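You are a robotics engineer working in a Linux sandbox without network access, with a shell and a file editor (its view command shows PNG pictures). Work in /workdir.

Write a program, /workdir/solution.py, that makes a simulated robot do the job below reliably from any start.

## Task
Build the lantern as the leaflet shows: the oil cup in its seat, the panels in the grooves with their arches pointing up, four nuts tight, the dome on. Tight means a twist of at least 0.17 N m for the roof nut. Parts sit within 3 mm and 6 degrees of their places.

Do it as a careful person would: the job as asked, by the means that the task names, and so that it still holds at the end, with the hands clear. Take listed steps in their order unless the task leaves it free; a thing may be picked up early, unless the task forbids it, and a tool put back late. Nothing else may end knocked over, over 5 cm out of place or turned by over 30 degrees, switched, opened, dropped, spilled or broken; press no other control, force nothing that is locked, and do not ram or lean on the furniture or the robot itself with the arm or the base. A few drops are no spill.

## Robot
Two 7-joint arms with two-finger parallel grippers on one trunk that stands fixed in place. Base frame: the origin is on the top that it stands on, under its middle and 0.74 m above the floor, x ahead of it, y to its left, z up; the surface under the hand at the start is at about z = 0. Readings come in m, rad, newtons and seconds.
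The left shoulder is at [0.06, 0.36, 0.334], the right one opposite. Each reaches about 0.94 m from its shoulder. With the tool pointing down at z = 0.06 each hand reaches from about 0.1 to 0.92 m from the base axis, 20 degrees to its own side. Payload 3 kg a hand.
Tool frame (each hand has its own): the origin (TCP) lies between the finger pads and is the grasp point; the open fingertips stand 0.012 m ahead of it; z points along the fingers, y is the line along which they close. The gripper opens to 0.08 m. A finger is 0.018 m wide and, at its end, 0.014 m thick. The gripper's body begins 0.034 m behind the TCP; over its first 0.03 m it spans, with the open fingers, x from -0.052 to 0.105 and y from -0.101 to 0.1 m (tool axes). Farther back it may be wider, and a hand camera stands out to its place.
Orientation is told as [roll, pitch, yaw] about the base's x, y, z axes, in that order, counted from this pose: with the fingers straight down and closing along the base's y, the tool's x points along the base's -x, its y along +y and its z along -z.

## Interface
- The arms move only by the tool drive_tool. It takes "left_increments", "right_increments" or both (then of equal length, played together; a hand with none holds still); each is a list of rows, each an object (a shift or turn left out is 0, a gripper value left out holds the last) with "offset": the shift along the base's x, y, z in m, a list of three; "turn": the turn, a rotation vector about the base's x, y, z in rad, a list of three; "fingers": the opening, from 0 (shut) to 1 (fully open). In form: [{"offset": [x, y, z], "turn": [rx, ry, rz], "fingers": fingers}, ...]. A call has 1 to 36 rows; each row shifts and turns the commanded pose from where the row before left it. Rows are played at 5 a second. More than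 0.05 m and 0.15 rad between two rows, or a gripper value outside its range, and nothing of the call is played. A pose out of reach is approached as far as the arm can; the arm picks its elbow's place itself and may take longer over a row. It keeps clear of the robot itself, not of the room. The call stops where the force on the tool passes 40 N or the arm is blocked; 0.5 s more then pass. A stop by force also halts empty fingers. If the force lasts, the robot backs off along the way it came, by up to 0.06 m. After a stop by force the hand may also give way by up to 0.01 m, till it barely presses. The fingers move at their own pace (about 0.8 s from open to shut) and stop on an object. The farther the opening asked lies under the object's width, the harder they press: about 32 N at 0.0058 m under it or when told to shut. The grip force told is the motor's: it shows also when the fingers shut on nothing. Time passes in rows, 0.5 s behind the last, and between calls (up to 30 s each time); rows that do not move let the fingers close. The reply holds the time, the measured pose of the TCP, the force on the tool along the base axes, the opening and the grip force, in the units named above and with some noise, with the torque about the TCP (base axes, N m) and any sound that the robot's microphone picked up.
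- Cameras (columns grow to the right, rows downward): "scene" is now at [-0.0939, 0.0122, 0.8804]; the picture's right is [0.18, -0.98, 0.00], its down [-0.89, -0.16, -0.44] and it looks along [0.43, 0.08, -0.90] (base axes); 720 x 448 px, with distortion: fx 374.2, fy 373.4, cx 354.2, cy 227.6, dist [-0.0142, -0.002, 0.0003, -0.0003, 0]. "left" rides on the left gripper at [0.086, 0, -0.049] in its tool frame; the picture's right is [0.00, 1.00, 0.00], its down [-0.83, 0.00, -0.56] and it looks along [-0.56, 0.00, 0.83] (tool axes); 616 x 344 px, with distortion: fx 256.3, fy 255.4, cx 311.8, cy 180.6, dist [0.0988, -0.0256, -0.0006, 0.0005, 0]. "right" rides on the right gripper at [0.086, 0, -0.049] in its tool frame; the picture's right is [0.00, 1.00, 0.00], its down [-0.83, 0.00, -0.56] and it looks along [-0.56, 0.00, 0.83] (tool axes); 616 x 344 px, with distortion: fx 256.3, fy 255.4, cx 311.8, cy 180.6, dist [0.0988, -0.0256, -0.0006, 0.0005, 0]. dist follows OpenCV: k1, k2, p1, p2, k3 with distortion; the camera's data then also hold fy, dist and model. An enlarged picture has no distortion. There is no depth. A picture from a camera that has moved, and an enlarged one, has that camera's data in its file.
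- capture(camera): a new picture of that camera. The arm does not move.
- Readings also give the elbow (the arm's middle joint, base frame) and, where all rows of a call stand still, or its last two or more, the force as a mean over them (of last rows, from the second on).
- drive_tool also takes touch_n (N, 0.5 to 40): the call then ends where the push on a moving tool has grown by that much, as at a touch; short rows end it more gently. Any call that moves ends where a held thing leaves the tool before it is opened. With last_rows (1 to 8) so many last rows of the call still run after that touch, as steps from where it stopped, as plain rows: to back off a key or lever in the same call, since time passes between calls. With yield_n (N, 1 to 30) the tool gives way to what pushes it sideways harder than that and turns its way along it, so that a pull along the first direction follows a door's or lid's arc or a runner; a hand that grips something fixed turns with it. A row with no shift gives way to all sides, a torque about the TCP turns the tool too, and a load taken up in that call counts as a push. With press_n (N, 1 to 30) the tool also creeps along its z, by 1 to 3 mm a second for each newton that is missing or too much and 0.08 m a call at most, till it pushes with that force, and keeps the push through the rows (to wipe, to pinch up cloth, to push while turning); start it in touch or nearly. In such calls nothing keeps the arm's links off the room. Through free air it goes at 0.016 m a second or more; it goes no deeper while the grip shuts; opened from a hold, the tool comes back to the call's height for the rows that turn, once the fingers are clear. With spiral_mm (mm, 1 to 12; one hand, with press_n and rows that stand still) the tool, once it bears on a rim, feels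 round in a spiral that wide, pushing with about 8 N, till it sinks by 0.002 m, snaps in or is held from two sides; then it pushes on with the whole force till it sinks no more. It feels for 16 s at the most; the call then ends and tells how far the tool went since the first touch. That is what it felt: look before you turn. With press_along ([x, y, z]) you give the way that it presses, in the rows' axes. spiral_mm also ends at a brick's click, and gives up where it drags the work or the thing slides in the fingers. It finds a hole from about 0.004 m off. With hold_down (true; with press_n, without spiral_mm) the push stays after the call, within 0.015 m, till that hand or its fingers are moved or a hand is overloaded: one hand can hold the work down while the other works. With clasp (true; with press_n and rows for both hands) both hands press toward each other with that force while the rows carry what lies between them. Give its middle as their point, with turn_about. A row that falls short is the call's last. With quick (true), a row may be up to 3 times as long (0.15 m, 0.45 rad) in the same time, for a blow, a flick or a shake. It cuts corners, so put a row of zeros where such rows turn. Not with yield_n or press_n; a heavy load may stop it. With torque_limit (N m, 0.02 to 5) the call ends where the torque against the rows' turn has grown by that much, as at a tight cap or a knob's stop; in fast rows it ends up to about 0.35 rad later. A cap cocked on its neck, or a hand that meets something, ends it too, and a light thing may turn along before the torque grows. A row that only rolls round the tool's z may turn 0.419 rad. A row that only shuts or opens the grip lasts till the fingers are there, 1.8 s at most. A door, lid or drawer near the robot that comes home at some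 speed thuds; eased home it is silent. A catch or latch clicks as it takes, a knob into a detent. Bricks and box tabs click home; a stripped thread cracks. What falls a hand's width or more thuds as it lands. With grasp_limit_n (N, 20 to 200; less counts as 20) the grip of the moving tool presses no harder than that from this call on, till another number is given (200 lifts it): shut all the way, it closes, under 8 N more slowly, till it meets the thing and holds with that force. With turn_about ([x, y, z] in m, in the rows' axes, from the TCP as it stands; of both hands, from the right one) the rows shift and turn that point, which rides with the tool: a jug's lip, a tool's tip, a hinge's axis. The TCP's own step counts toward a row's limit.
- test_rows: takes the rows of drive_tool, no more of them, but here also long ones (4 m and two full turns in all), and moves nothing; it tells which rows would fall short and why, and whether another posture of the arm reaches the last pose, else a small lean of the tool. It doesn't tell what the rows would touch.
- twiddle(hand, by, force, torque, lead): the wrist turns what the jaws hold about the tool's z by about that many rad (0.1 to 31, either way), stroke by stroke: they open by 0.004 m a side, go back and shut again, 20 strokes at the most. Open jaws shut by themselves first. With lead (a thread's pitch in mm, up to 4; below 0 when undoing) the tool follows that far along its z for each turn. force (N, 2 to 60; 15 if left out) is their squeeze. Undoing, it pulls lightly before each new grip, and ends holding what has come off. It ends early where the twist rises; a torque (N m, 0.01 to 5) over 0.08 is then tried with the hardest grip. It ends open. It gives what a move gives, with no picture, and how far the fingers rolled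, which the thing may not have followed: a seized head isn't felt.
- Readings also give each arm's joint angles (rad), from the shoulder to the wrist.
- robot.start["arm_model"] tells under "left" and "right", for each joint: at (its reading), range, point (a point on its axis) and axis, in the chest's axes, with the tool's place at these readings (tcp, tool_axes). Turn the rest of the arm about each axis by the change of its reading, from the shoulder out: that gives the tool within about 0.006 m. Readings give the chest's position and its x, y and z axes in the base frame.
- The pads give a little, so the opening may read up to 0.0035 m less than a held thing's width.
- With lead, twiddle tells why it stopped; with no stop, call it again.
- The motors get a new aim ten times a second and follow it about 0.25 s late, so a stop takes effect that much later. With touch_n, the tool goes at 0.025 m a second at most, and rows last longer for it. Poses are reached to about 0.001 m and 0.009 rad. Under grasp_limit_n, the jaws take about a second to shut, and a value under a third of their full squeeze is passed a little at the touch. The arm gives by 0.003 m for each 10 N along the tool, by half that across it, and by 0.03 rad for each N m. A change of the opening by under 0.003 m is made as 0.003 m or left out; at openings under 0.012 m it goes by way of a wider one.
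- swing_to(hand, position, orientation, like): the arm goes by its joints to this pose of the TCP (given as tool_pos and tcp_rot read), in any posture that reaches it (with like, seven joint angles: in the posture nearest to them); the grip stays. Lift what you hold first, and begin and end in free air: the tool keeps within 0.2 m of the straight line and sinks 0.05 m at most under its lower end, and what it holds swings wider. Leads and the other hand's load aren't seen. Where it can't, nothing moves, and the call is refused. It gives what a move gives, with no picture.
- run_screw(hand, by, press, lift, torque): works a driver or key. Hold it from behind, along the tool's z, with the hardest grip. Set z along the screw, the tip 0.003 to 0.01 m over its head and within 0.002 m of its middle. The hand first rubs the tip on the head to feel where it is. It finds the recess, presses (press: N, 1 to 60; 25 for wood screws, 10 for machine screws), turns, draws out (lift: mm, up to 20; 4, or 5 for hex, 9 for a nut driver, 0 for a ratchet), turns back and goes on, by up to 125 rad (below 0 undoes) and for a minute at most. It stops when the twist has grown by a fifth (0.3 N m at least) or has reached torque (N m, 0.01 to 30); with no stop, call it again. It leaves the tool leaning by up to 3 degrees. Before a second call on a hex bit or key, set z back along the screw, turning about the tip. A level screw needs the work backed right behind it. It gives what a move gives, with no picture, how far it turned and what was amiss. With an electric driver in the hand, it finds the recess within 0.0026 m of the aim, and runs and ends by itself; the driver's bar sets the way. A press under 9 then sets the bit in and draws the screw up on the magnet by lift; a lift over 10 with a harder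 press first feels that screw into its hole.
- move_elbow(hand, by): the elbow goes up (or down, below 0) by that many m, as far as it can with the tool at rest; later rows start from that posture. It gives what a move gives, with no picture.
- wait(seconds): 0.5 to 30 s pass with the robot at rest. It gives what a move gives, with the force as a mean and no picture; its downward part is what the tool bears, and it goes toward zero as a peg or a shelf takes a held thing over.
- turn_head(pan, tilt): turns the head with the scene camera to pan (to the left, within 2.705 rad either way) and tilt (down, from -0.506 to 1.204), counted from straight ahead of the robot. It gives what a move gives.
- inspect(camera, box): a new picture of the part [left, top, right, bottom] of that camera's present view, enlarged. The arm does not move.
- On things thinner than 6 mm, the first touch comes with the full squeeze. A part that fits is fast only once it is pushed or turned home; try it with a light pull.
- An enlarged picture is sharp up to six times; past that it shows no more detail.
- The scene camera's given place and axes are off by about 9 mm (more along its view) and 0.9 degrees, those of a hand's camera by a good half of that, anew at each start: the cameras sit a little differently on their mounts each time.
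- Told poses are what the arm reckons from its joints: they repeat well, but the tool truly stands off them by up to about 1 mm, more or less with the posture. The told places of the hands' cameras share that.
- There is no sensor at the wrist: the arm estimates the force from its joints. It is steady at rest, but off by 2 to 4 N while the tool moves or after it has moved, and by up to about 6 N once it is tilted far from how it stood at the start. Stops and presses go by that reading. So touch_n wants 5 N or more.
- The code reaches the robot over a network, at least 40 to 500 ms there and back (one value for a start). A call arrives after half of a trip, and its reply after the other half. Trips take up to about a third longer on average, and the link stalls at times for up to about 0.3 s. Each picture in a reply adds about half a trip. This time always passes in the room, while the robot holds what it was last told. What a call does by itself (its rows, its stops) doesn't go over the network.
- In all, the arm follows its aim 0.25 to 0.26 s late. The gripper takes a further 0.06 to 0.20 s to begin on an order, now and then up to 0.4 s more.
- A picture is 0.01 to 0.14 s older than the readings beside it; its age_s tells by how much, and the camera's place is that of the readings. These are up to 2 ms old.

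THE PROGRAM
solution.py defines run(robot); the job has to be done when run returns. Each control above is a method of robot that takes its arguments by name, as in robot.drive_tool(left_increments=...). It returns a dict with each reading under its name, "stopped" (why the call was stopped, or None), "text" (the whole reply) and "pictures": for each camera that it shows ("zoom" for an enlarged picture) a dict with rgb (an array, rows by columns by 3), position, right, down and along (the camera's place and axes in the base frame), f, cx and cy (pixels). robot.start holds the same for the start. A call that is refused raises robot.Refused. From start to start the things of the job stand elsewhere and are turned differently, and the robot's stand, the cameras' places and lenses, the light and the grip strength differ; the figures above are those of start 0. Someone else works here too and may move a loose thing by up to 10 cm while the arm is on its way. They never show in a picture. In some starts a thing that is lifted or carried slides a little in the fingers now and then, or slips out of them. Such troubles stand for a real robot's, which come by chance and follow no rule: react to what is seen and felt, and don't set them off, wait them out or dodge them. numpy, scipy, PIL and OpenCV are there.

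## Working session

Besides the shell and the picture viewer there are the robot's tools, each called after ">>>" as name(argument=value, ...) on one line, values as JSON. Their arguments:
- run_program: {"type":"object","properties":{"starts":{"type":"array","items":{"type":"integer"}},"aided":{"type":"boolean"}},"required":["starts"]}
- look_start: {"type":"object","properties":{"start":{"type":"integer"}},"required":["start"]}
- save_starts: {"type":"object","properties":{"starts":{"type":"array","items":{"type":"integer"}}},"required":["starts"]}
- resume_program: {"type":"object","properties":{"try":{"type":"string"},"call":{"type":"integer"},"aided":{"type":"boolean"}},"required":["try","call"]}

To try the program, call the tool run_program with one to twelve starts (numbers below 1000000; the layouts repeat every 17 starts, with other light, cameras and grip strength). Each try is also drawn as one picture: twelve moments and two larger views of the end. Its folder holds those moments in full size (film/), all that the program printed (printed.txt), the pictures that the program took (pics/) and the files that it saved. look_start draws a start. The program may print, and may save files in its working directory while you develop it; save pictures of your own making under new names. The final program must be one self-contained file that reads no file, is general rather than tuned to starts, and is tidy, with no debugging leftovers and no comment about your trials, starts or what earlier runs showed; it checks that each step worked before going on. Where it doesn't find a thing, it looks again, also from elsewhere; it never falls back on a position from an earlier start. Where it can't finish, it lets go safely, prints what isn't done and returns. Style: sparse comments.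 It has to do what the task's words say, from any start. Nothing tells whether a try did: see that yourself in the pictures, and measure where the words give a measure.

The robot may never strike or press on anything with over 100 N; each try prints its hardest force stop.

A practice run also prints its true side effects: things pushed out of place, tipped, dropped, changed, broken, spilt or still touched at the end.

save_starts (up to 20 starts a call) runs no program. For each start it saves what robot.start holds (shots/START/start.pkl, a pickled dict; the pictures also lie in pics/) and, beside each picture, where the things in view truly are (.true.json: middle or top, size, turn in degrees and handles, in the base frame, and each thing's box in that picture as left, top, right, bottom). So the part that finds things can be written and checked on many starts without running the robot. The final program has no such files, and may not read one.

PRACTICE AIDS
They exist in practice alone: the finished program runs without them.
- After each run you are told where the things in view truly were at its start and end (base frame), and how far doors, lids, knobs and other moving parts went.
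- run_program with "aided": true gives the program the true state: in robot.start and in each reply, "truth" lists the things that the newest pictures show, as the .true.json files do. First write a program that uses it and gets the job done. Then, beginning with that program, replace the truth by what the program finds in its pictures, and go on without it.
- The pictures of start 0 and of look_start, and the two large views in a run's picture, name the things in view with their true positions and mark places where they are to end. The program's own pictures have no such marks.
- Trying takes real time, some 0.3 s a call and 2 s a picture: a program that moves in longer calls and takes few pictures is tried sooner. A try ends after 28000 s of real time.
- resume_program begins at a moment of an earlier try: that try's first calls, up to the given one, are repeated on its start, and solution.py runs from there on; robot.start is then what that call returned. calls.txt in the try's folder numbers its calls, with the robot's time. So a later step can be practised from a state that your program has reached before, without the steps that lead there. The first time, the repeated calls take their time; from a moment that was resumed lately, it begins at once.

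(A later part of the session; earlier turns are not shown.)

```bash
cd /workdir; cat src/c_vision.py
```

```text
# ---------------------------------------------------------------- vision

def blur(image, sigma):
    return cv2.GaussianBlur(image, (0, 0), sigma)


def grow(mask, pixels):
    size = 2 * int(abs(pixels)) + 1
    disc = cv2.getStructuringElement(cv2.MORPH_ELLIPSE, (size, size))
    return (cv2.dilate if pixels > 0 else cv2.erode)(mask.astype(np.uint8), disc) > 0


class View:
    """An enlarged (and so undistorted) picture with the pose of its camera."""

    def __init__(self, picture, mount=SAME):
        self.pose = frame(picture['position'], [picture[axis] for axis in ('right', 'down', 'along')]) @ mount
        self.focal = picture['f']
        self.centre = np.array([picture['cx'], picture['cy']]) - 0.5
        self.size = np.array(picture['rgb'].shape[1::-1])
        self.rgb = picture['rgb'].astype(np.float32)
        self.image = np.sqrt(blur(self.rgb, 0.8) + 8)
        self.fingers, self.wood, self.grains = [], np.zeros(2), {}

    def project(self, points):
        local = (points - self.pose[:3, 3]) @ self.pose[:3, :3]
        return local[..., :2] / np.maximum(local[..., 2:], 0.01) * self.focal + self.centre

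    def ground(self, pixels, z=0.):
        rays = np.insert((pixels - self.centre) / self.focal, 2, 1, -1) @ self.pose[:3, :3].T
        return self.pose[:3, 3] + rays * (z - self.pose[2, 3]) / np.minimum(rays[..., 2:], -1e-3)

    def shows(self, pixels, border=4):
        return np.all((pixels > border) & (pixels < self.size - 1 - border), -1)

    def scale(self, point):
        """Pixels to the metre at that point."""
        return self.focal / max((point - self.pose[:3, 3]) @ self.pose[:3, 2], 0.01)

    def outline(self, things, scale=1., pad=0):
        """Mask of what the things cover."""
        mask = np.zeros(np.round(self.size[::-1] * scale).astype(int) + 2 * pad, np.uint8)
        for thing in things:
            pose = thing.pose
            for piece in thing.shape.pieces:
                pixels = (np.clip(self.project(apply(pose, piece)), -5000, 5000) + 0.5) * scale - 0.5 + pad
                cv2.fillConvexPoly(mask, cv2.convexHull((8 * pixels).astype(np.int32)), 1, shift=3)
        return mask > 0

    def tints(self):
        level = np.log(blur(self.rgb, 1.) + 10)
        return level[..., :2] - level[..., 1:]

    def masks(self):
        """Where the picture shows brass or pale wood, and where the dark table."""
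        red, yellow = np.moveaxis(self.tints() - self.wood, 2, 0)
        brass = yellow - 0.8 * red > 0.13
        brass &= yellow > 0
        glint = self.rgb.min(2) > 200
        brass |= glint & grow(brass, 6)
        return brass, ~brass & (red > -0.13)

    def grain(self, sigma):
        """Direction of the picture's edges as cosine and sine of twice the angle."""
        if not self.grains:
            dx, dy = (cv2.Sobel(self.image, -1, *order, scale=1 / 8) for order in ((1, 0), (0, 1)))
            xx, yy, xy = (dx * dx).mean(2), (dy * dy).mean(2), (dx * dy).mean(2)
            self.grains[0] = np.dstack([xx - yy, 2 * xy]) / (xx + yy + 0.04)[..., None]
        if sigma not in self.grains:
            self.grains[sigma] = blur(self.grains[0], sigma)
        return self.grains[sigma]

    def hidden(self, points, things):
        eye, hidden = self.pose[:3, 3], np.zeros(len(points), bool)
        for thing in things + self.fingers:
            back = inv(thing.pose)
            start, rays = apply(back, eye), (points - eye) @ back[:3, :3].T
            for planes in thing.shape.planes:
                slope = rays @ planes[:, :3].T
                cut = -(planes[:, :3] @ start + planes[:, 3] + 0.15 * MM) / np.where(slope == 0, 1e-12, slope)
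                hidden |= np.where(slope < 0, cut, 0).max(1) < np.where(slope >= 0, cut, 1).min(1)
        return hidden

    def contour(self, things, others=(), count=500):
        """Points on the visible edges of the things, and the edges' directions."""
        ends = []
        for thing in things:
            pose, edges = thing.pose, thing.shape.edges
            sight = apply(inv(pose), self.pose[:3, 3]) - edges[:, 0]
            front = np.einsum('ekd,ed->ek', edges[:, 2:], sight) > 0
            ends.append(apply(pose, edges[np.where(thing.shape.sharp, front.any(1), front.sum(1) == 1), :2]))
        points, ways = self.dots(np.vstack(ends), 4 * count)
        seen = np.flatnonzero(~self.hidden(points, list(things) + list(others)))
        seen = seen[::len(seen) // count + 1]
        return points[seen], ways[seen]

    def dots(self, ends, count):
        reach = np.cumsum(norm(np.diff(self.project(ends), axis=1)[:, 0], axis=1).clip(1e-6, 2000))
        index, part = np.divmod(np.interp(np.arange(1, reach[-1], 2.5), np.r_[0, reach], np.arange(len(ends) + 1)), 1)
        start, end = ends[index.astype(int)].swapaxes(0, 1)
        points = start + part[:, None] * (end - start)
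        keep = np.flatnonzero(self.shows(self.project(points)))
        keep = keep[::len(keep) // count + 1]
        return points[keep], unit(end - start)[keep]

    def motion(self, points, ways, axes, spread):
        """Pixels, edge normals and how the pixels move with each of the six freedoms."""
        pixels, local = self.project(points), apply(inv(axes), points)
        moves = [np.tile(axis, (len(points), 1)) for axis in np.eye(3)] + [np.cross(axis, local) for axis in np.eye(3)]
        rates = [(self.project(points + 1e-5 * move @ axes[:3, :3].T) - pixels) * 1e5 for move in moves]
        normals = unit(self.project(points + 1e-5 * ways) - pixels) @ [[0, -1], [1, 0]]
        return pixels, normals, np.stack(rates, 2) * spread

    def search(self, pixels, normals, rates):
        """The move within the spread that lays most of the contour on edges of its direction."""
        pixels, normals, rates = (part[::len(pixels) // 200 + 1] for part in (pixels, normals, rates))
        twice = np.c_[normals[:, 0] ** 2 - normals[:, 1] ** 2, 2 * normals.prod(1)].astype(np.float32)
        span = np.sqrt(np.mean(np.einsum('nd,ndk->nk', normals, rates) ** 2, 0)) + 1e-9
        moves = np.vstack([np.zeros(6), RANDOM.uniform(-1, 1, (2500, 6))])
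        for sigma in (6, 3, 1.5, 1):
            if sigma > 1 and sigma > span.max() / 4:
                continue
            for _ in range(2):
                spots = (pixels + (moves @ rates.reshape(-1, 6).T).reshape(len(moves), -1, 2)).astype(np.float32)
                score = np.einsum('mnd,nd->m', cv2.remap(self.grain(sigma), spots, None, cv2.INTER_LINEAR), twice)
                best = moves[np.argsort(-score * (1 - 0.02 * np.sum(moves ** 2, 1)))[:40]]
                jitter = RANDOM.normal(size=(800, 6)) * np.minimum(0.7 * sigma / span, 0.3)
                moves = np.vstack([best, np.clip(np.tile(best, (20, 1)) + jitter, -1, 1)])
        return moves[0]

    def snap(self, pixels, normals, window):
        """Distance along each normal to the picture's edge, and that edge's weight."""
        steps = np.arange(-window - 1, window + 1.1, 0.5)
        line = pixels[:, None] + steps[:, None] * normals[:, None]
        side = (normals @ [[0, 1], [-1, 0]])[:, None]
        values = sum(cv2.remap(self.image, (line + k * side).astype(np.float32), None, cv2.INTER_LINEAR,
                               borderMode=cv2.BORDER_REPLICATE) for k in (-1.5, 0, 1.5)) / 3
        slope = np.sqrt(np.mean((values[:, 2:] - values[:, :-2]) ** 2, 2))
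        before, here, after = slope[:, :-2], slope[:, 1:-1], slope[:, 2:]
        peaks = here * ((here >= before) & (here >= after))
        at = np.arange(len(pixels)), np.argmax(peaks * np.exp(-(steps[2:-2] / window) ** 2), 1)
        fine = (before - after)[at] / np.minimum((before + after - 2 * here)[at], -1e-6)
        return steps[2:-2][at[1]] + 0.25 * np.clip(fine, -1, 1), peaks[at] ** 2 / (peaks[at] ** 2 + 0.02)

    def align(self, points, ways, axes, spread, search=True):
        """The move that lays a contour on the picture, and the share of it that finds an edge.

        The spread bounds the shifts along and the turns about the given axes.
        """
        if len(points) < 30:
            return SAME, 0.
        state = self.search(*self.motion(points, ways, axes, spread)) if search else np.zeros(6)
        grain = max(1., 0.15 * MM * self.scale(points.mean(0)))
        for window in (3, 3, 2, 2, 2, 0):
            move = axes @ shift(*(state * spread)[:3]) @ spin(*(state * spread)[3:]) @ inv(axes)
            if window:
                pixels, normals, rates = self.motion(apply(move, points), ways @ move[:3, :3].T, axes, spread)
                error, weight = self.snap(pixels, normals, window * grain)
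                weight = weight * self.shows(pixels) * np.exp(-(error / (0.7 * window * grain)) ** 2)
                rows = np.einsum('nd,ndk->nk', normals, rates)
                prior = 20 * grain ** 2
                state = state + np.linalg.solve(rows.T * weight @ rows + prior * np.eye(6),
                                                rows.T @ (weight * error) - prior * state)
        return move, float(weight.mean())

    def fit(self, thing, axes, spread, others=(), whole=True):
        """Moves the thing to where the picture shows it; tells how well it fits there."""
        things = thing.family() if whole else [thing]
        others = [other for other in others if other not in things]
        for search in (True, False):
            move, support = self.align(*self.contour(things, others), axes, np.array(spread), search)
            thing.move(move @ thing.pose)
            axes = move @ axes
        return support

    def evidence(self, known):
        """1 where the picture shows a part that is not a known one, -1 where the table, else 0."""
        brass, table = self.masks()
        margin = 2 + 0.003 * self.scale(self.ground(self.size / 2))
        return (brass & ~grow(self.outline(known), margin)) - table.astype(np.float32) * ~self.outline(self.fingers)

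    def blobs(self, known):
        """Bounds, middle and size in square metres of the unexplained things on the table."""
        evidence = self.evidence(known)
        count, labels, stats, middles = cv2.connectedComponentsWithStats(grow(evidence > 0, 1).astype(np.uint8))
        for label in 1 + np.argsort(-stats[1:, 4]):
            area = stats[label, 4] / self.scale(self.ground(middles[label], 0.015)) ** 2
            around = grow(labels == label, 6) & ~grow(labels == label, 2) if area > 2e-4 else None
            if around is not None and np.mean(evidence[around] < 0) > 0.35:
                yield np.array([stats[label, :2], stats[label, :2] + stats[label, 2:4]]), middles[label], area

    def match(self, thing, middle, evidence, scale, pad):
        """Slides a thing over the table to where its outline covers the most of a blob."""
        centre = cloud(thing.family()).mean(0)
        for _ in range(2):
            step = self.ground(middle, centre[2]) - centre
            thing.move(shift(*step) @ thing.pose)
            centre = centre + step
            mask = self.outline(thing.family(), scale, pad)
            left, top, width, height = cv2.boundingRect(grow(mask, 3).astype(np.uint8))
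            if not mask.any():
                return -np.inf
            stencil = (1.5 * mask - 0.5 * grow(mask, 3))[top:top + height, left:left + width]
            score = cv2.matchTemplate(evidence, stencil.astype(np.float32), cv2.TM_CCORR)
            rows, columns = np.indices(score.shape)
            score[np.hypot(rows - top, columns - left) > 40] = -np.inf
            _, best, _, (column, row) = cv2.minMaxLoc(score)
            middle = middle + np.array([column - left, row - top]) / scale
        thing.move(shift(*(self.ground(middle, centre[2]) - centre)) @ thing.pose)
        return best

    def identify(self, middle, wanted, known):
        """Which of the wanted things a blob shows best, and its pose; None if it shows none."""
        evidence, pad = self.evidence(known), 40
        scale = min(1., 550 / self.scale(self.ground(middle, 0.015)))
        small = np.pad(cv2.resize(evidence, None, fx=scale, fy=scale, interpolation=cv2.INTER_AREA), pad)
        found = []
        for thing in {thing.kind: thing for thing in wanted}.values():
            before = thing.pose
            for rest, period in RESTS[thing.kind]:
                tried = []
                for yaw in np.arange(0, period or 1, 15):
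                    thing.move(spin(z=yaw * DEG) @ rest)
                    tried.append((self.match(thing, middle, small, scale, pad), thing.pose))
                for _, pose in sorted(tried, key=lambda pair: -pair[0])[:2]:
                    thing.move(pose)
                    if evidence[self.outline(thing.family())].sum() > 0.4 * self.outline(thing.family()).sum():
                        axes = shift(*cloud([thing]).mean(0))
                        support = self.fit(thing, axes, [0.008, 0.008, 0, 0, 0, 0.25 * bool(period)], known)
                        mask = self.outline(thing.family())
                        around = evidence[grow(mask, 5 / scale) & ~grow(mask, 2 / scale)]
                        merit = support * evidence[mask].mean() * np.mean(around <= 0)
                        found.append((merit * np.sqrt(mask.sum()) * (merit > 0.33), thing, thing.pose, merit, support))
            thing.move(before)
        self.found = found
        best = max(found, key=lambda entry: entry[0], default=(0,))
        return best[1:3] if best[0] > 0 else None
```

```bash
cd /workdir; cat src/d_arm.py
```

```text
# ---------------------------------------------------------------- arms

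REST = np.array([0, -0.75, 0, 2., 0, np.pi - 1.25, 0])


def hand_balls(opening):
    """Balls (x, y, z, radius) that fill the hand in the tool frame; the fingers come first."""
    half = opening / MM / 2
    balls = [(x, side * (half + out), z, r) for side in (-1, 1)
             for x, out, z, r in ((-2, 7, 4.5, 7.5), (2, 7, 4.5, 7.5), (0, 9, -8, 9), (0, 16, -24, 11))]
    balls += [(0, y, -53, 19) for y in range(-84, 85, 21)] + [(0, y, -76, 31) for y in range(-72, 73, 36)]
    balls += [(93, 0, -63, 14), (70, 0, -74, 20), (42, 0, -76, 22), (-37, 0, -61, 18)]
    return MM * np.array(balls)


def filling(thing):
    """Balls (x, y, z, radius) that fill a part in its own frame."""
    balls = []
    for x, y, _, low, high in thing.shape.bulk:
        half = np.array([x, y, (high - low) / 2])
        radius = np.clip(half.min(), 0.008, 0.015)
        spans = [np.linspace(-1, 1, 1 + int(np.ceil(h / 0.012))) * h for h in np.maximum(half - radius, 0)]
        balls += [(*at + [0, 0, (low + high) / 2], radius) for at in np.stack(np.meshgrid(*spans), -1).reshape(-1, 3)]
    return np.array(balls)


def placed(poses, balls):
    return balls[:, :3] @ np.swapaxes(poses[..., :3, :3], -1, -2) + poses[..., None, :3, 3]


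def distance(points, boxes):
    """Distance from each point to the nearest of the rounded boxes."""
    nearest = np.full(points.shape[:-1], np.inf)
    for pose, (x, y, corner, low, high) in boxes:
        local = apply(inv(pose), points)
        side = norm(np.maximum(np.abs(local[..., :2]) - [x - corner, y - corner], 0), axis=-1) - corner
        over = np.maximum(low - local[..., 2], local[..., 2] - high)
        nearest = np.minimum(nearest, np.hypot(np.maximum(side, 0), np.maximum(over, 0)))
    return nearest


class Chain:
    """Kinematics of an arm, for many postures at once."""

    def __init__(self, model, chest):
        self.zero = np.array(model['at'])
        self.low, self.high = np.transpose(model['range'])
        self.points, self.axes = np.add(model['point'], chest), unit(np.array(model['axis']))
        self.tip = frame(np.add(model['tcp'], chest), model['tool_axes'])
        self.cross = np.cross(np.eye(3), self.axes[:, None])
        self.mirror = np.sign(self.axes[0, 2]) ** np.arange(1, 8)
        (_, shoulder, _, elbow, wrist, _, flange), a = self.points, self.axes * self.mirror[:, None]
        balls = [(0, shoulder + s * a[1], 0.062) for s in (-0.07, 0, 0.07)]
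        balls += [(2, shoulder + s * a[2], 0.062) for s in (0.1, 0.18, 0.25)]
        balls += [(3, elbow + s * a[3], 0.06) for s in (-0.055, 0, 0.055)]
        balls += [(4, wrist - s * a[4] + t * a[5], r) for s, t, r in
                  ((0.3, 0, 0.062), (0.23, 0, 0.06), (0.15, 0.06, 0.045), (0.08, 0.075, 0.045), (0, 0.075, 0.055))]
        balls += [(5, wrist, 0.056)] + [(5, flange - s * a[6], 0.052) for s in (0.135, 0.09, 0.04)]
        self.link = np.array([ball[0] for ball in balls])
        self.centres = np.array([[*ball[1], 1] for ball in balls])
        self.radii = np.array([ball[2] for ball in balls])

    def links(self, joints):
        angle = (joints - self.zero)[..., None, None]
        turn = np.eye(3) + np.sin(angle) * self.cross + (1 - np.cos(angle)) * (self.cross @ self.cross)
        links = np.tile(SAME, turn.shape[:-2] + (1, 1))
        links[..., :3, :3] = turn
        links[..., :3, 3] = self.points - (turn @ self.points[..., None])[..., 0]
        for k in range(1, 7):
            links[..., k, :, :] = links[..., k - 1, :, :] @ links[..., k, :, :]
        return links

    def tool(self, joints):
        return self.links(joints)[..., 6, :, :] @ self.tip

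    def balls(self, joints):
        return (self.links(joints)[..., self.link, :3, :] @ self.centres[..., None])[..., 0]

    def jacobian(self, joints):
        links = self.links(joints)
        tool = links[:, 6] @ self.tip
        axes = (links[..., :3, :3] @ self.axes[..., None])[..., 0]
        points = (links[..., :3, :3] @ self.points[..., None])[..., 0] + links[..., :3, 3]
        return tool, np.concatenate([np.cross(axes, tool[:, None, :3, 3] - points), 0.3 * axes], 2).swapaxes(1, 2)

    def solve(self, joints, goals, rounds=8):
        """The postures near the given ones that reach the goals, and whether they do."""
        for _ in range(rounds):
            tool, rates = self.jacobian(joints)
            way, turn = gap(tool, goals)
            error = np.c_[way, 0.3 * turn]
            across = rates.swapaxes(1, 2)
            step = (across @ np.linalg.solve(rates @ across + 2e-4 * np.eye(6), error[..., None]))[..., 0]
            step /= np.maximum(1, np.abs(step).max(1, keepdims=True) / 0.5)
            joints = np.clip(joints + step, self.low + 0.05, self.high - 0.05)
        return joints, norm(error, axis=1) < 5e-4

    def guesses(self, goals):
        """A rough posture for each goal, with the elbow swung at random."""
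        joints = np.tile([0, 0.1, 0, 2.1, 0, 0.95, 0], (len(goals), 1))
        way = goals[:, :3, 3] - self.points[1]
        swing = RANDOM.normal(0, 0.8, len(goals))
        joints[:, 0], joints[:, 2] = np.arctan2(way[:, 1], way[:, 0]) + swing, -swing
        joints[:, [1, 4]] += RANDOM.normal(0, 0.4, (len(goals), 2))
        joints *= self.mirror
        tools = self.tool(joints)
        joints[:, 6] = self.mirror[6] * np.sum(gap(tools, goals)[1] * tools[:, :3, 2], 1)
        middle = (self.low[6] + self.high[6]) / 2 + RANDOM.normal(0, 0.4, len(goals))
        joints[:, 6] = (joints[:, 6] - middle + np.pi) % (2 * np.pi) + middle - np.pi
        return np.clip(joints, self.low + 0.1, self.high - 0.1)


class Arm:
    """One arm with its hand and camera."""

    def __init__(self, name, cell):
        self.name, self.cell, self.load = name, cell, []
        self.chain = Chain(cell.readings['arm_model'][name], cell.readings['chest position'])
        self.mount, self.wood, self.barred = SAME, np.zeros(2), []
        self.lens = cell.readings['pictures'][name]
        self.eye = inv(self.pose) @ View(self.lens).pose

    def reading(self, key):
        return np.array(self.cell.readings[f'{self.name}_{key}'])

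    @property
    def pose(self):
        pose = shift(*self.reading('tool_pos'))
        pose[:3, :3] = Rotation.from_euler('xyz', self.reading('tcp_rot')).as_matrix()
        return pose @ FINGERS_DOWN

    @property
    def joints(self):
        return self.reading('joint angles')

    @property
    def opening(self):
        return float(self.reading('opening'))

    def look(self, points=None, margin=0.01):
        """A picture enlarged round the points, or of the whole view."""
        size = np.array(self.lens['rgb'].shape[1::-1])
        low, high = np.zeros(2), size
        if points is not None:
            local = apply(inv(self.pose @ self.eye @ self.mount), points)
            depth = np.maximum(local[:, 2:], 0.02)
            flat = np.vstack([local[:, :2] - margin, local[:, :2] + margin]) / np.vstack([depth, depth])
            pixels = flat * self.lens['f'] + [self.lens['cx'], self.lens['cy']]
            low, high = np.clip([pixels.min(0), pixels.max(0)], 0, size)
            half = size / 2 * np.clip(np.max((high - low) / size), 1 / 6, 1)
            middle = np.clip((low + high) / 2, half, size - half)
            low, high = middle - half, middle + half
        box = [int(round(edge)) for edge in (*low, *high)]
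        view = View(self.cell.call('inspect', camera=self.name, box=box)['pictures']['zoom'], self.mount)
        view.wood = self.wood
        view.fingers = [Thing('finger', self.pose @ side @ shift(y=self.opening / 2)) for side in turns(2)]
        return view

    def calibrate(self):
        """Finds how the camera sits on its mount from its view of the open fingers."""
        self.grip(0.08)
        edges = apply(self.pose, np.vstack([PAD_EDGES, PAD_EDGES * [1, -1, 1]]))
        for _ in range(3):
            view = self.look(edges.reshape(-1, 3), 0.016 if self.mount is SAME else 0.005)
            told = view.pose @ inv(self.mount)
            for spread in np.outer([1, 1 / 2, 1 / 3], [0.01, 0.01, 0.018, 0.03, 0.03, 0.03]):
                move, support = view.align(*view.dots(edges, 500), frame(self.pose[:3, 3], told[:3, :3].T), spread)
                view.pose = inv(move) @ view.pose
            if support > 0.85:
                self.mount = inv(told) @ view.pose
                return
        raise Trouble(f'the {self.name} camera does not show the fingers clearly')

    def drive(self, rows, **options):
        reply = self.cell.call('drive_tool', **{self.name + '_increments': rows}, **options)
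        return reply['stopped']

    def grip(self, opening):
        self.drive([{'fingers': min(1., opening / 0.08)}])

    def go(self, goal, step=0.04, opening=None, touch=None):
        """Moves the tool straight to a pose. With touch, tells whether it met something first."""
        way, turn = gap(self.pose, goal)
        count = int(np.clip(np.ceil(max(norm(way) / step, norm(turn) / 0.13)), 1, 36))
        rows = [{'offset': (way / count).tolist(), 'turn': (turn / count).tolist()} for _ in range(count)]
        if opening is not None:
            rows[0]['fingers'] = min(1., opening / 0.08)
        stopped = self.drive(rows, **({'touch_n': touch} if touch else {}))
        if stopped and touch and 'force' in stopped:
            return True
        way, turn = gap(self.pose, goal)
        if stopped or norm(way) > 0.005 or norm(turn) > 0.04:
            self.barred.append(goal)
            raise Trouble(stopped or f'the {self.name} hand fell short of its goal')
        return False

    def rise(self, height, **options):
        return self.go(shift(z=height) @ self.pose, **options)

    def swing(self, joints):
        pose = self.chain.tool(joints)
        angles = Rotation.from_matrix((pose @ FINGERS_DOWN)[:3, :3]).as_euler('xyz')
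        reply = self.cell.call('swing_to', hand=self.name, position=pose[:3, 3].tolist(),
                               orientation=angles.tolist(), like=joints.tolist())
        if reply['stopped'] or np.abs(self.joints - joints).max() > 0.2:
            raise Trouble(reply['stopped'] or f'the {self.name} arm came to another posture than planned')

    def room(self, joints, boxes, their_joints):
        """Clearance of each of the arm's balls from the room, the other arm and its own upper end."""
        chain, other = self.chain, self.cell.other(self).chain
        balls = chain.balls(joints)
        room = np.minimum(distance(balls, boxes), balls[..., 2]) - chain.radii
        room[..., :3] = np.inf
        hand = hand_balls(0.08)
        theirs = np.vstack([other.balls(their_joints), placed(other.tool(their_joints), hand)])
        apart = norm(balls[..., None, :] - theirs, axis=-1) - np.r_[other.radii, hand[:, 3]]
        room = np.minimum(room, apart.min(-1) - chain.radii - 0.02)
        ends = np.concatenate([balls[..., -7:, :], placed(chain.tool(joints), hand)], -2)
        own = (norm(ends[..., None, :] - balls[..., None, :6, :], axis=-1) - 0.062).min(-1)
        own = np.minimum(own, distance(ends, self.cell.columns))
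        return np.concatenate([room, own - np.r_[chain.radii[-7:], hand[:, 3]]], -1)

    def rate(self, paths, opening, spare=()):
        """Cost of each path of tool poses (inf if it can't be done), and the posture at its last pose."""
        boxes, hand, chain = self.cell.boxes(spare), hand_balls(opening), self.chain
        spots = placed(paths, hand)
        floor = spots[..., 2] + 0.02 * (np.arange(len(hand)) < 8)
        room = (np.minimum(distance(spots, boxes), floor) - hand[:, 3]).min((1, 2))
        costs, postures = np.full(len(paths), np.inf), np.zeros((len(paths), 7))
        free = np.flatnonzero(room > 0.002)
        if not len(free):
            return costs, postures
        tries = int(np.clip(500 // len(free), 8, 60))
        index = np.repeat(free, tries)
        joints = chain.solve(chain.guesses(paths[index, 0]), paths[index, 0], 14)[0]
        worst = np.zeros(len(index))
        for k in range(paths.shape[1]):
            joints, reached = chain.solve(joints, paths[index, k], 6)
            limit = np.minimum(joints - chain.low, chain.high - joints).min(1)
            clear = self.room(joints, boxes, REST).min(1)
            supple = np.linalg.svd(chain.jacobian(joints)[1], compute_uv=False)[:, -1]
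            cost = (3 * np.maximum(0.35 - limit, 0) + 15 * np.maximum(0.06 - clear, 0)
                    + 20 * np.maximum(0.09 - supple, 0) + 0.05 * np.sum(joints[:, [2, 4]] ** 2, 1))
            worst = np.maximum(worst, np.where(reached & (limit > 0.09) & (clear > 0.01), cost, np.inf))
        worst += 0.03 * np.abs(joints - self.joints)[:, :6].max(1)
        best = np.arange(len(free)) * tries + worst.reshape(-1, tries).argmin(1)
        costs[free], postures[free] = worst[best] + 40 * np.maximum(0.015 - room[free], 0), joints[best]
        for pose in self.barred:
            apart = np.abs(paths - pose)
            costs += 1.5 * np.any((apart[..., 3].max(-1) < 0.04) & (apart[..., :3].max((-1, -2)) < 0.25), 1)
        return costs, postures

    def passable(self, stops):
        """Whether hand, load and arm stay clear, and the tool upright, between these postures."""
        joints = np.vstack([np.linspace(a, b, 2 + int(np.abs(b - a).max() / 0.04)) for a, b in zip(stops, stops[1:])])
        tools, boxes = self.chain.tool(joints), self.cell.boxes()
        balls = np.vstack([hand_balls(self.opening)] + [np.c_[placed(thing.place, filling(thing)), filling(thing)[:, 3]]
                                                        for thing in self.load])
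        spots = placed(tools, balls)
        room = np.minimum(distance(spots, boxes + self.cell.columns), spots[..., 2]) - balls[:, 3]
        room = np.c_[room, self.room(joints, boxes, self.cell.other(self).joints)]
        lean = np.arccos(np.clip(-tools[:, 2, 2], -1, 1))
        return (np.all(room > np.minimum(np.minimum(room[0], room[-1]) - 0.004, 0.022))
                and lean.max() < max(lean[0], lean[-1]) + (0.3 if self.load else 0.8))

    def travel(self, goal):
        """Swings to a posture by a clear route."""
        start = self.joints
        if np.abs(goal - start).max() < 0.02:
            return
        ends = np.array([start, goal])
        routes = [[]]
        for height in (0.05, 0.13):
            over = self.chain.solve(ends, shift(z=height) @ self.chain.tool(ends))[0]
            routes += [[over[0]], [over[1]], list(over)]
        for count in range(80):
            between = over.mean(0) + RANDOM.normal(0, 0.005 * count, 7)
            between[:6] += RANDOM.uniform(0, 1) * (REST - between)[:6]
            between = np.clip(between, self.chain.low + 0.15, self.chain.high - 0.15)
            routes.append([over[0], between, over[1]] if count % 2 else [between])
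        for route in routes:
            stops = [start, *route, goal]
            if self.passable(stops):
                for a, b in zip(stops, stops[1:]):
                    legs = int(np.ceil(np.max(np.abs(b - a) / [1, 1, 1, 1.2, 1.2, 1.2, 3])))
                    for joints in np.linspace(a, b, legs + 1)[1:]:
                        self.swing(joints)
                return
        raise Trouble(f'no clear way for the {self.name} arm')

    def park(self, roll=None):
        self.travel(np.r_[REST[:6], np.clip(self.joints[6], -2.5, 1) if roll is None else roll])
```

```bash
cd /workdir; cat src/e_cell.py
```

```text
# ---------------------------------------------------------------- the room

class Cell:
    """The robot, the room round it and the parts on the table."""

    def __init__(self, robot):
        self.robot, self.readings = robot, dict(robot.start)
        self.arms = [Arm(name, self) for name in ('left', 'right')]
        self.columns = [(shift(*arm.chain.points[1, :2]), box) for arm in self.arms
                        for box in ((0.1, 0.09, 0.08, 0, 0.15), (0.08, 0.08, 0.08, 0, 0.3))]
        self.fixtures, self.leaflet = [], []
        self.grid = np.stack(np.meshgrid(np.arange(0, 1.1, 0.005), np.arange(-1.2, 1.2, 0.005), 0), -1)[:, :, 0]
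        self.bare = np.zeros(self.grid.shape[:2], bool)
        self.things, self.missing = [], []

    def call(self, name, **arguments):
        try:
            reply = getattr(self.robot, name)(**arguments)
        except self.robot.Refused as refusal:
            raise Trouble(f'{name} was refused: {refusal}')
        self.readings.update(reply)
        return reply

    def other(self, arm):
        return self.arms[arm is self.arms[0]]

    def standing(self):
        """All parts whose place is known and that are not in a hand."""
        return [member for thing in self.things if thing.holder is None and thing not in self.missing
                for member in thing.family()]

    def known(self):
        return self.standing() + [thing for arm in self.arms for thing in arm.load]

    def boxes(self, spare=()):
        return self.fixtures + [(thing.pose, box) for thing in self.standing() if thing not in spare
                                for box in thing.shape.bulk]

    def survey(self, things):
        """Raises both arms, calibrates their cameras, maps the room and finds the things."""
        self.things, self.missing = list(things), list(things)
        lift = [{'offset': [-0.01, 0, 0.04]}] * 3
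        self.call('drive_tool', left_increments=lift, right_increments=lift)
        for arm in self.arms:
            arm.swing(REST)
        for arm in self.arms:
            arm.calibrate()
        for roll in (0, -np.pi / 2):
            for arm in self.arms:
                arm.park(roll)
                view = arm.look()
                pixels = view.project(self.grid)
                seen = view.shows(pixels) & (norm(self.grid - view.pose[:3, 3], axis=2) < 1.25)
                columns, rows = pixels[seen].round().astype(int).T
                if not roll:
                    x, y, _ = self.grid[seen].T
                    arm.wood = view.wood = np.median(view.tints()[rows, columns][(x < 0.45) & (abs(y) < 0.45)], 0)
                self.bare[seen] |= grow(grow(np.logical_or(*view.masks()), -2), 2)[rows, columns]
                self.scan(arm, view)
        self.map_room()
        self.find()

    def map_room(self):
        """Puts walls at the table's far and left edges, and the leaflet where the table is covered."""
        _, labels, stats, _ = cv2.connectedComponentsWithStats(grow(self.bare, -4).astype(np.uint8))
        table = grow(labels == 1 + np.argmax(stats[1:, 4]), 4)
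        xs, ys = self.grid[0, :, 0], self.grid[:, 0, 1]
        self.far, (self.right, self.left) = xs[table.sum(0) > 40].max(), ys[table.sum(1) > 40][[0, -1]]
        self.fixtures = [(shift(self.far + 0.995), (1, 3, 0, -1, 3)), (shift(y=self.left + 1), (3, 1, 0, -1, 3)),
                         (shift(-0.02), (0.07, 0.05, 0.05, 0, 0.9)), (shift(0.02), (0.07, 0.04, 0.02, 0, 0.2))]
        x, y = self.grid[..., 0], self.grid[..., 1]
        covered = ~table & (x > 0.3) & (x < self.far - 0.02) & (y > self.right + 0.02) & (y < self.left - 0.03)
        count, labels, stats, _ = cv2.connectedComponentsWithStats(grow(covered, -5).astype(np.uint8))
        if count > 1:
            covered &= grow(labels == 1 + np.argmax(stats[1:, 4]), 10)
            rows = np.flatnonzero(covered.sum(1) > 3)
            front = np.c_[xs[covered[rows].argmax(1)], ys[rows]]
            near = front[front[:, 1] > front[-1, 1] - 0.3].astype(np.float32)
            dx, dy, x0, y0 = cv2.fitLine(near, cv2.DIST_L1, 0, 1e-3, 1e-3).ravel()
            corner = shift(x0 + (front[-1, 1] - y0) * dx / dy, front[-1, 1]) @ spin(z=-np.arctan(dx / dy))
            self.leaflet = [Thing('leaflet', corner)]
            self.fixtures += [(corner @ shift(0.097, -0.22), (0.102 - 0.024 * k, 0.228, 0, 0, 0.068 * (k + 1)))
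                              for k in range(4)]

    def scan(self, arm, view):
        """Looks closely at each blob of the view that no known part explains."""
        for bounds, middle, area in list(view.blobs(self.known())):
            spot = view.ground(middle, 0.015)
            if not self.missing or not view.shows(bounds, 1).all() or spot[0] < 0 or norm(spot - view.pose[:3, 3]) > 1.1:
                continue
            corners = np.stack(np.meshgrid(*bounds.T), -1).reshape(-1, 2)
            close = arm.look(view.ground(corners, 0.015), 0.025)
            aim = close.project(spot)
            for _ in range(3):
                blobs = [blob for blob in close.blobs(self.known()) if close.shows(blob[0], 1).all()]
                found = blobs and self.missing and close.identify(
                    min(blobs, key=lambda blob: norm(blob[1] - aim))[1], self.missing, self.known())
                if not found:
                    break
                thing, pose = found
                thing.move(pose)
                self.missing.remove(thing)

    def find(self):
        """Looks from above, all round, for the things that are missing."""
        for roll in (-np.pi, -np.pi / 2, 0, np.pi / 2, -2.4, -0.8):
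            for arm in self.arms:
                if self.missing:
                    self.other(arm).park()
                    arm.park(roll)
                    self.scan(arm, arm.look())
        if self.missing:
            raise Trouble('cannot find: ' + ', '.join(thing.kind for thing in self.missing))
```

```bash
cd /workdir; cat src/f_job.py
```

```text
# ---------------------------------------------------------------- handling

HOVER = 0.135
# In mm: the part's width between the pads, the opening to come with, the TCP's height over its foot,
# and how far over its seat it can first touch.
GRIPS = {'base': (29.4, 44, 26, 0), 'cup': (39.5, 60, 25, 5), 'post': (14, 28, 91, 11), 'panel': (2, 20, 83, 92),
         'roof': (54, 74, 19.5, 12), 'nut': (25, 40, 16.5, 9), 'dome': (15, 36, 66, 7)}
STROKE = 0.835  # a nut is turned to and fro by this angle, so that the fingers miss the roof's collar


def top_grasps(thing):
    """Tool poses in the part's frame, each with a cost."""
    yaws = turns({'post': 4, 'panel': 2}.get(thing.kind, 24))
    tilts = {'post': (0, -20, 20, 35), 'panel': (0, -12, 12)}.get(thing.kind, (0,))
    height = GRIPS[thing.kind][2] * MM
    return [(yaw @ shift(z=height - 1e-4 * abs(tilt)) @ spin(y=tilt * DEG) @ FINGERS_DOWN, abs(tilt) / 25)
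            for yaw in yaws for tilt in tilts]


def side_grasps(leans):
    """Grasps of a lying nut from above its tip, with the tool this far from the nut's axis."""
    return [(shift(z=14.5 * MM) @ spin(y=-lean * DEG) @ roll @ FINGERS_DOWN @ shift(z=-6 * MM), 0.)
            for lean in leans for roll in turns(2)]


def descents(goals, sweep=0.):
    """Key poses of the way down to each goal, from the goal up."""
    goals = np.array(goals)
    twists = [goals @ spin(z=angle) for angle in (-sweep, sweep) if sweep]
    return np.stack(twists + [shift(z=HOVER * part) @ goals for part in (0, 0.25, 0.6, 1)], 1)


def upright(thing):
    return thing.pose[2, 2] > 0.95


class Handler:
    """Takes parts, carries them and puts them on the table."""

    def __init__(self, robot):
        self.cell, self.base = Cell(robot), Thing('base')

    def hand_of(self, thing):
        return thing.holder if thing.holder in self.cell.arms else None

    def placings(self, arm, thing, grasps, seats, sweep=0.):
        """Cost and hovering posture for each grasp at each seat."""
        goals = np.array([seat @ grasp for grasp in grasps for seat, _ in seats])
        _, first, index = np.unique(goals.reshape(-1, 16).round(4) + 0., axis=0, return_index=True, return_inverse=True)
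        goals, index = goals[first], index.ravel()
        outward = goals[:, :2, 3] - self.base.pose[:2, 3]
        facing = np.sum(unit(goals[:, :2, 0]) * unit(outward), 1)
        fair = np.abs(facing) > 0.97 if sweep else np.ones(len(goals), bool)
        costs, postures = np.full(len(goals), np.inf), np.zeros((len(goals), 7))
        costs[fair], postures[fair] = arm.rate(descents(goals[fair], sweep), GRIPS[thing.kind][1] * MM, [thing])
        costs += 0.2 * (abs(norm(outward, axis=1) - 0.05) < 0.03) * (1 - facing)
        return (costs[index].reshape(len(grasps), -1) + [cost for _, cost in seats],
                postures[index].reshape(len(grasps), -1, 7))

    def choose(self, thing, grasps, seats, sweep=0.):
        """The cheapest way to take a thing to one of the seats: cost, seat's index, arm, grasp, hovering posture."""
        best = np.inf, 0
        for arm in self.cell.arms:
            picks = descents([thing.pose @ grasp for grasp, _ in grasps])
            costs, postures = arm.rate(picks, GRIPS[thing.kind][1] * MM, [thing])
            costs += [cost for _, cost in grasps]
            costs += 0.2 * (np.abs(arm.joints - REST)[:6].max() < 0.1)
            fair = [k for k in np.argsort(costs) if costs[k] < min(best[0], costs.min() + 2)]
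            if fair:
                costs = costs[fair, None] + self.placings(arm, thing, [grasps[k][0] for k in fair], seats, sweep)[0]
                if costs.min() < best[0]:
                    k, seat = np.unravel_index(costs.argmin(), costs.shape)
                    best = costs.min(), seat, arm, grasps[fair[k]][0], postures[fair[k]]
        return best

    def free_spots(self, thing, count):
        """Roomy places on the table that both arms reach, each with a cost."""
        cell = self.cell
        spots = np.stack(np.meshgrid(np.arange(0.22, cell.far - 0.12, 0.02), np.arange(-0.44, 0.45, 0.02), 0), -1)
        spots = spots.reshape(-1, 3)
        boxes = cell.boxes(thing.family()) + [(self.base.pose, LANTERN)] * (thing is not self.base)
        room = distance(spots, boxes) - norm(thing.shape.bulk[0, :2])
        tall = distance(spots + [0, 0, 0.09], [box for box in boxes if box[1][4] > 0.06])
        feet = distance(spots, cell.columns)
        costs = (20 * np.maximum(0.06 - room, 0) + 8 * np.maximum(0.17 - tall, 0) + 8 * np.maximum(0.25 - feet, 0)
                 + norm(spots[:, :2] - [0.38, 0], axis=1) + 0.5 * norm(spots[:, :2] - thing.pose[:2, 3], axis=1))
        costs[(room < 0.012) | (spots[:, 1] < cell.right + 0.1)] = np.inf
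        chosen = []
        while len(chosen) < count and np.isfinite(costs.min()):
            chosen.append((shift(*spots[costs.argmin()]), costs.min()))
            costs[norm(spots - chosen[-1][0][:3, 3], axis=1) < 0.07] = np.inf
        if not chosen:
            raise Trouble('there is no free place on the table')
        return chosen

    def locate(self, arm, view, thing, spread):
        """Measures a thing that stands on the table, and looks for it anew if it has gone."""
        before = thing.pose
        spins = not (upright(thing) and thing.kind in ('cup', 'dome', 'nut'))
        axes = shift(*cloud([thing]).mean(0))
        support = view.fit(thing, axes, [spread, spread, 0, 0, 0, spins * spread * 12], self.cell.known())
        shown = view.outline(thing.family()) & ~view.outline(view.fingers + arm.load)
        if support < 0.4 or not shown.any() or view.masks()[1][shown].mean() > 0.3:
            thing.move(before)
            self.cell.missing.append(thing)
            self.cell.scan(arm, arm.look())
            raise Trouble(f'the {thing.kind} is not where it was')

    def refine(self, view, thing):
        """Measures a part within the play that its holder leaves it."""
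        play = {'post': [0.001, 0.001, 0, 0.015, 0.015, 0.1], 'panel': [0.002, 0.001, 0, 0.04, 0.005, 0.02],
                'roof': [0.002, 0.002, 0, 0, 0, 0.02]}.get(thing.kind, [0.002, 0.002, 0, 0, 0, 0])
        return view.fit(thing, thing.pose, play, self.cell.known(), whole=False)

    def find_grooves(self, view, post):
        """Turns a post by quarters till its grooves lie as in the picture."""
        pose, tried = post.pose, []
        for quarter in turns(4):
            post.move(pose @ quarter)
            tried.append((self.refine(view, post), post.pose))
        post.move(max(tried, key=lambda entry: entry[0])[1])
        return not np.allclose(post.pose[:2, :2], pose[:2, :2], atol=0.5)

    def check_hold(self, arm, thing):
        if arm.opening < 0.6 * GRIPS[thing.kind][0] * MM:
            raise Trouble(f'the {thing.kind} is not in the fingers')

    def measure_held(self, arm, view, thing):
        """Measures how a part lies between the pads; a slide is believed only if it fits clearly better."""
        self.check_hold(arm, thing)
        before, slender, tried = thing.pose, thing.kind in ('post', 'panel'), []
        for slide, doubt in ((0.001, 0), (0.01, 0.1)):
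            thing.move(before)
            spread = [0.0002 if slender else slide, 0.0006, slide, 0.008, 15 * slide, 0.01 * slender]
            tried.append((view.fit(thing, arm.pose, spread, self.cell.known()) - doubt, thing.pose))
        support, pose = max(tried, key=lambda entry: entry[0])
        thing.move(pose if support > 0.3 else before)
        if support <= 0.3:
            raise Trouble(f'the {thing.kind} cannot be made out in the fingers')

    def fetch(self, thing, arm, grasp, posture):
        cell, (width, opening) = self.cell, MM * np.array(GRIPS[thing.kind][:2])
        cell.other(arm).park()
        arm.travel(posture)
        root, planned = thing.holder or thing, thing.pose
        self.locate(arm, arm.look(cloud(root.family()), 0.02), root, 0.014)
        if norm(gap(planned, thing.pose)[0]) > 0.01:
            raise Trouble(f'the {thing.kind} stands off the place that was planned for')
        over = cloud([thing])[:, 2].max() - (thing.pose @ grasp)[2, 3] + 0.022
        arm.go(shift(z=over) @ thing.pose @ grasp, opening=opening)
        view = arm.look(cloud([thing]))
        if thing.kind == 'post' and self.find_grooves(view, thing):
            raise Trouble('the post has its grooves on other sides than was planned for')
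        if root is thing:
            self.locate(arm, view, thing, 0.004)
        elif self.refine(view, thing) < 0.35:
            raise Trouble(f'the {thing.kind} is not in its place in the {root.kind}')
        goal = thing.pose @ grasp
        arm.go(shift(z=over - 0.008) @ goal)
        if arm.go(goal, step=0.005, touch=7) and gap(goal, arm.pose)[0][2] > 0.002:
            raise Trouble(f'the hand met something on its way down to the {thing.kind}')
        arm.grip(0)
        if abs(arm.opening - width) > min(0.003, 0.7 * width):
            arm.grip(opening)
            raise Trouble(f'the fingers did not close well on the {thing.kind}')
        askew = gap(inv(grasp), inv(arm.pose) @ thing.pose)[0]
        thing.attach(arm, shift(askew[0], 0, askew[2]) @ inv(grasp))
        arm.rise(0.02, step=0.005)
        arm.rise(HOVER - 0.02, step=0.03)
        self.check_hold(arm, thing)

    def carry(self, arm, thing, seats, sweep=0.):
        """Brings the held thing over the best of the seats and tells which that is."""
        costs, postures = self.placings(arm, thing, [inv(thing.place)], seats, sweep)
        if not np.isfinite(costs.min()):
            raise Trouble(f'the {thing.kind} cannot be brought to its place as it is held')
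        arm.travel(postures[0, costs.argmin()])
        self.check_hold(arm, thing)
        return int(costs.argmin())

    def release(self, arm, thing, holder, place):
        arm.grip(GRIPS[thing.kind][1] * MM)
        thing.attach(holder, place)
        arm.rise(0.03, step=0.01)
        arm.rise(0.07)

    def set_down(self, arm, thing, seats):
        """Puts the held thing on the table."""
        seat = seats[self.carry(arm, thing, seats)][0]
        arm.go(shift(z=0.025) @ seat @ inv(thing.place))
        self.measure_held(arm, arm.look(cloud([thing]), 0.015), thing)
        arm.go(shift(z=0.006) @ seat @ inv(thing.place))
        arm.rise(-0.01, step=0.0015, touch=5)
        rest = max((rest for rest, _ in RESTS[thing.kind]), key=lambda rest: -abs(rest[2, 2] - seat[2, 2]))
        axis = 0 if rest[2, 2] > 0.5 else 2
        self.release(arm, thing, None,
                     shift(*thing.pose[:2, 3]) @ spin(z=heading(thing.pose[:3, axis])) @ shift(-rest[0, 3]) @ rest)
        self.locate(arm, arm.look(cloud([thing]), 0.02), thing, 0.008)

    def shift_to(self, thing, grasps, seats):
        """Moves a thing to one of these places on the table; False if no arm can."""
        if not self.hand_of(thing):
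            cost, _, *way = self.choose(thing, grasps, seats)
            if not np.isfinite(cost):
                return False
            self.fetch(thing, *way)
        self.set_down(thing.holder, thing, seats)
        return True

    def make_room(self, thing):
        """Moves a thing to a roomier place; a lying nut so that it can be stood up from there."""
        seats = [(spot @ yaw, cost) for spot, cost in self.free_spots(thing, 4) for yaw in turns(12)]
        grasps = top_grasps(thing)
        if not upright(thing):
            seats = [(seat @ LYING_NUT, cost) for seat, cost in seats]
            tilted = [grasp for grasp, _ in side_grasps([44])]
            later = np.min([self.placings(arm, thing, tilted, seats)[0] for arm in self.cell.arms], (0, 1))
            seats, grasps = [(seat, cost) for (seat, _), cost in zip(seats, later)], side_grasps((93, 78, 108, 63))
        if not self.shift_to(thing, grasps, seats):
            raise Trouble(f'no hand can get at the {thing.kind}')

    def stand_up(self, nut):
        """Takes a lying nut with the hand tilted one way and sets it down with the hand tilted the other."""
        seats = [(spot @ yaw @ shift(z=8.6 * MM * np.sin(lean * DEG)) @ spin(y=lean * DEG), cost + lean / 20)
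                 for spot, cost in self.free_spots(nut, 3) for yaw in turns(12) for lean in (8, 16)]
        if not self.shift_to(nut, side_grasps((44, 62)), seats):
            self.make_room(nut)
```

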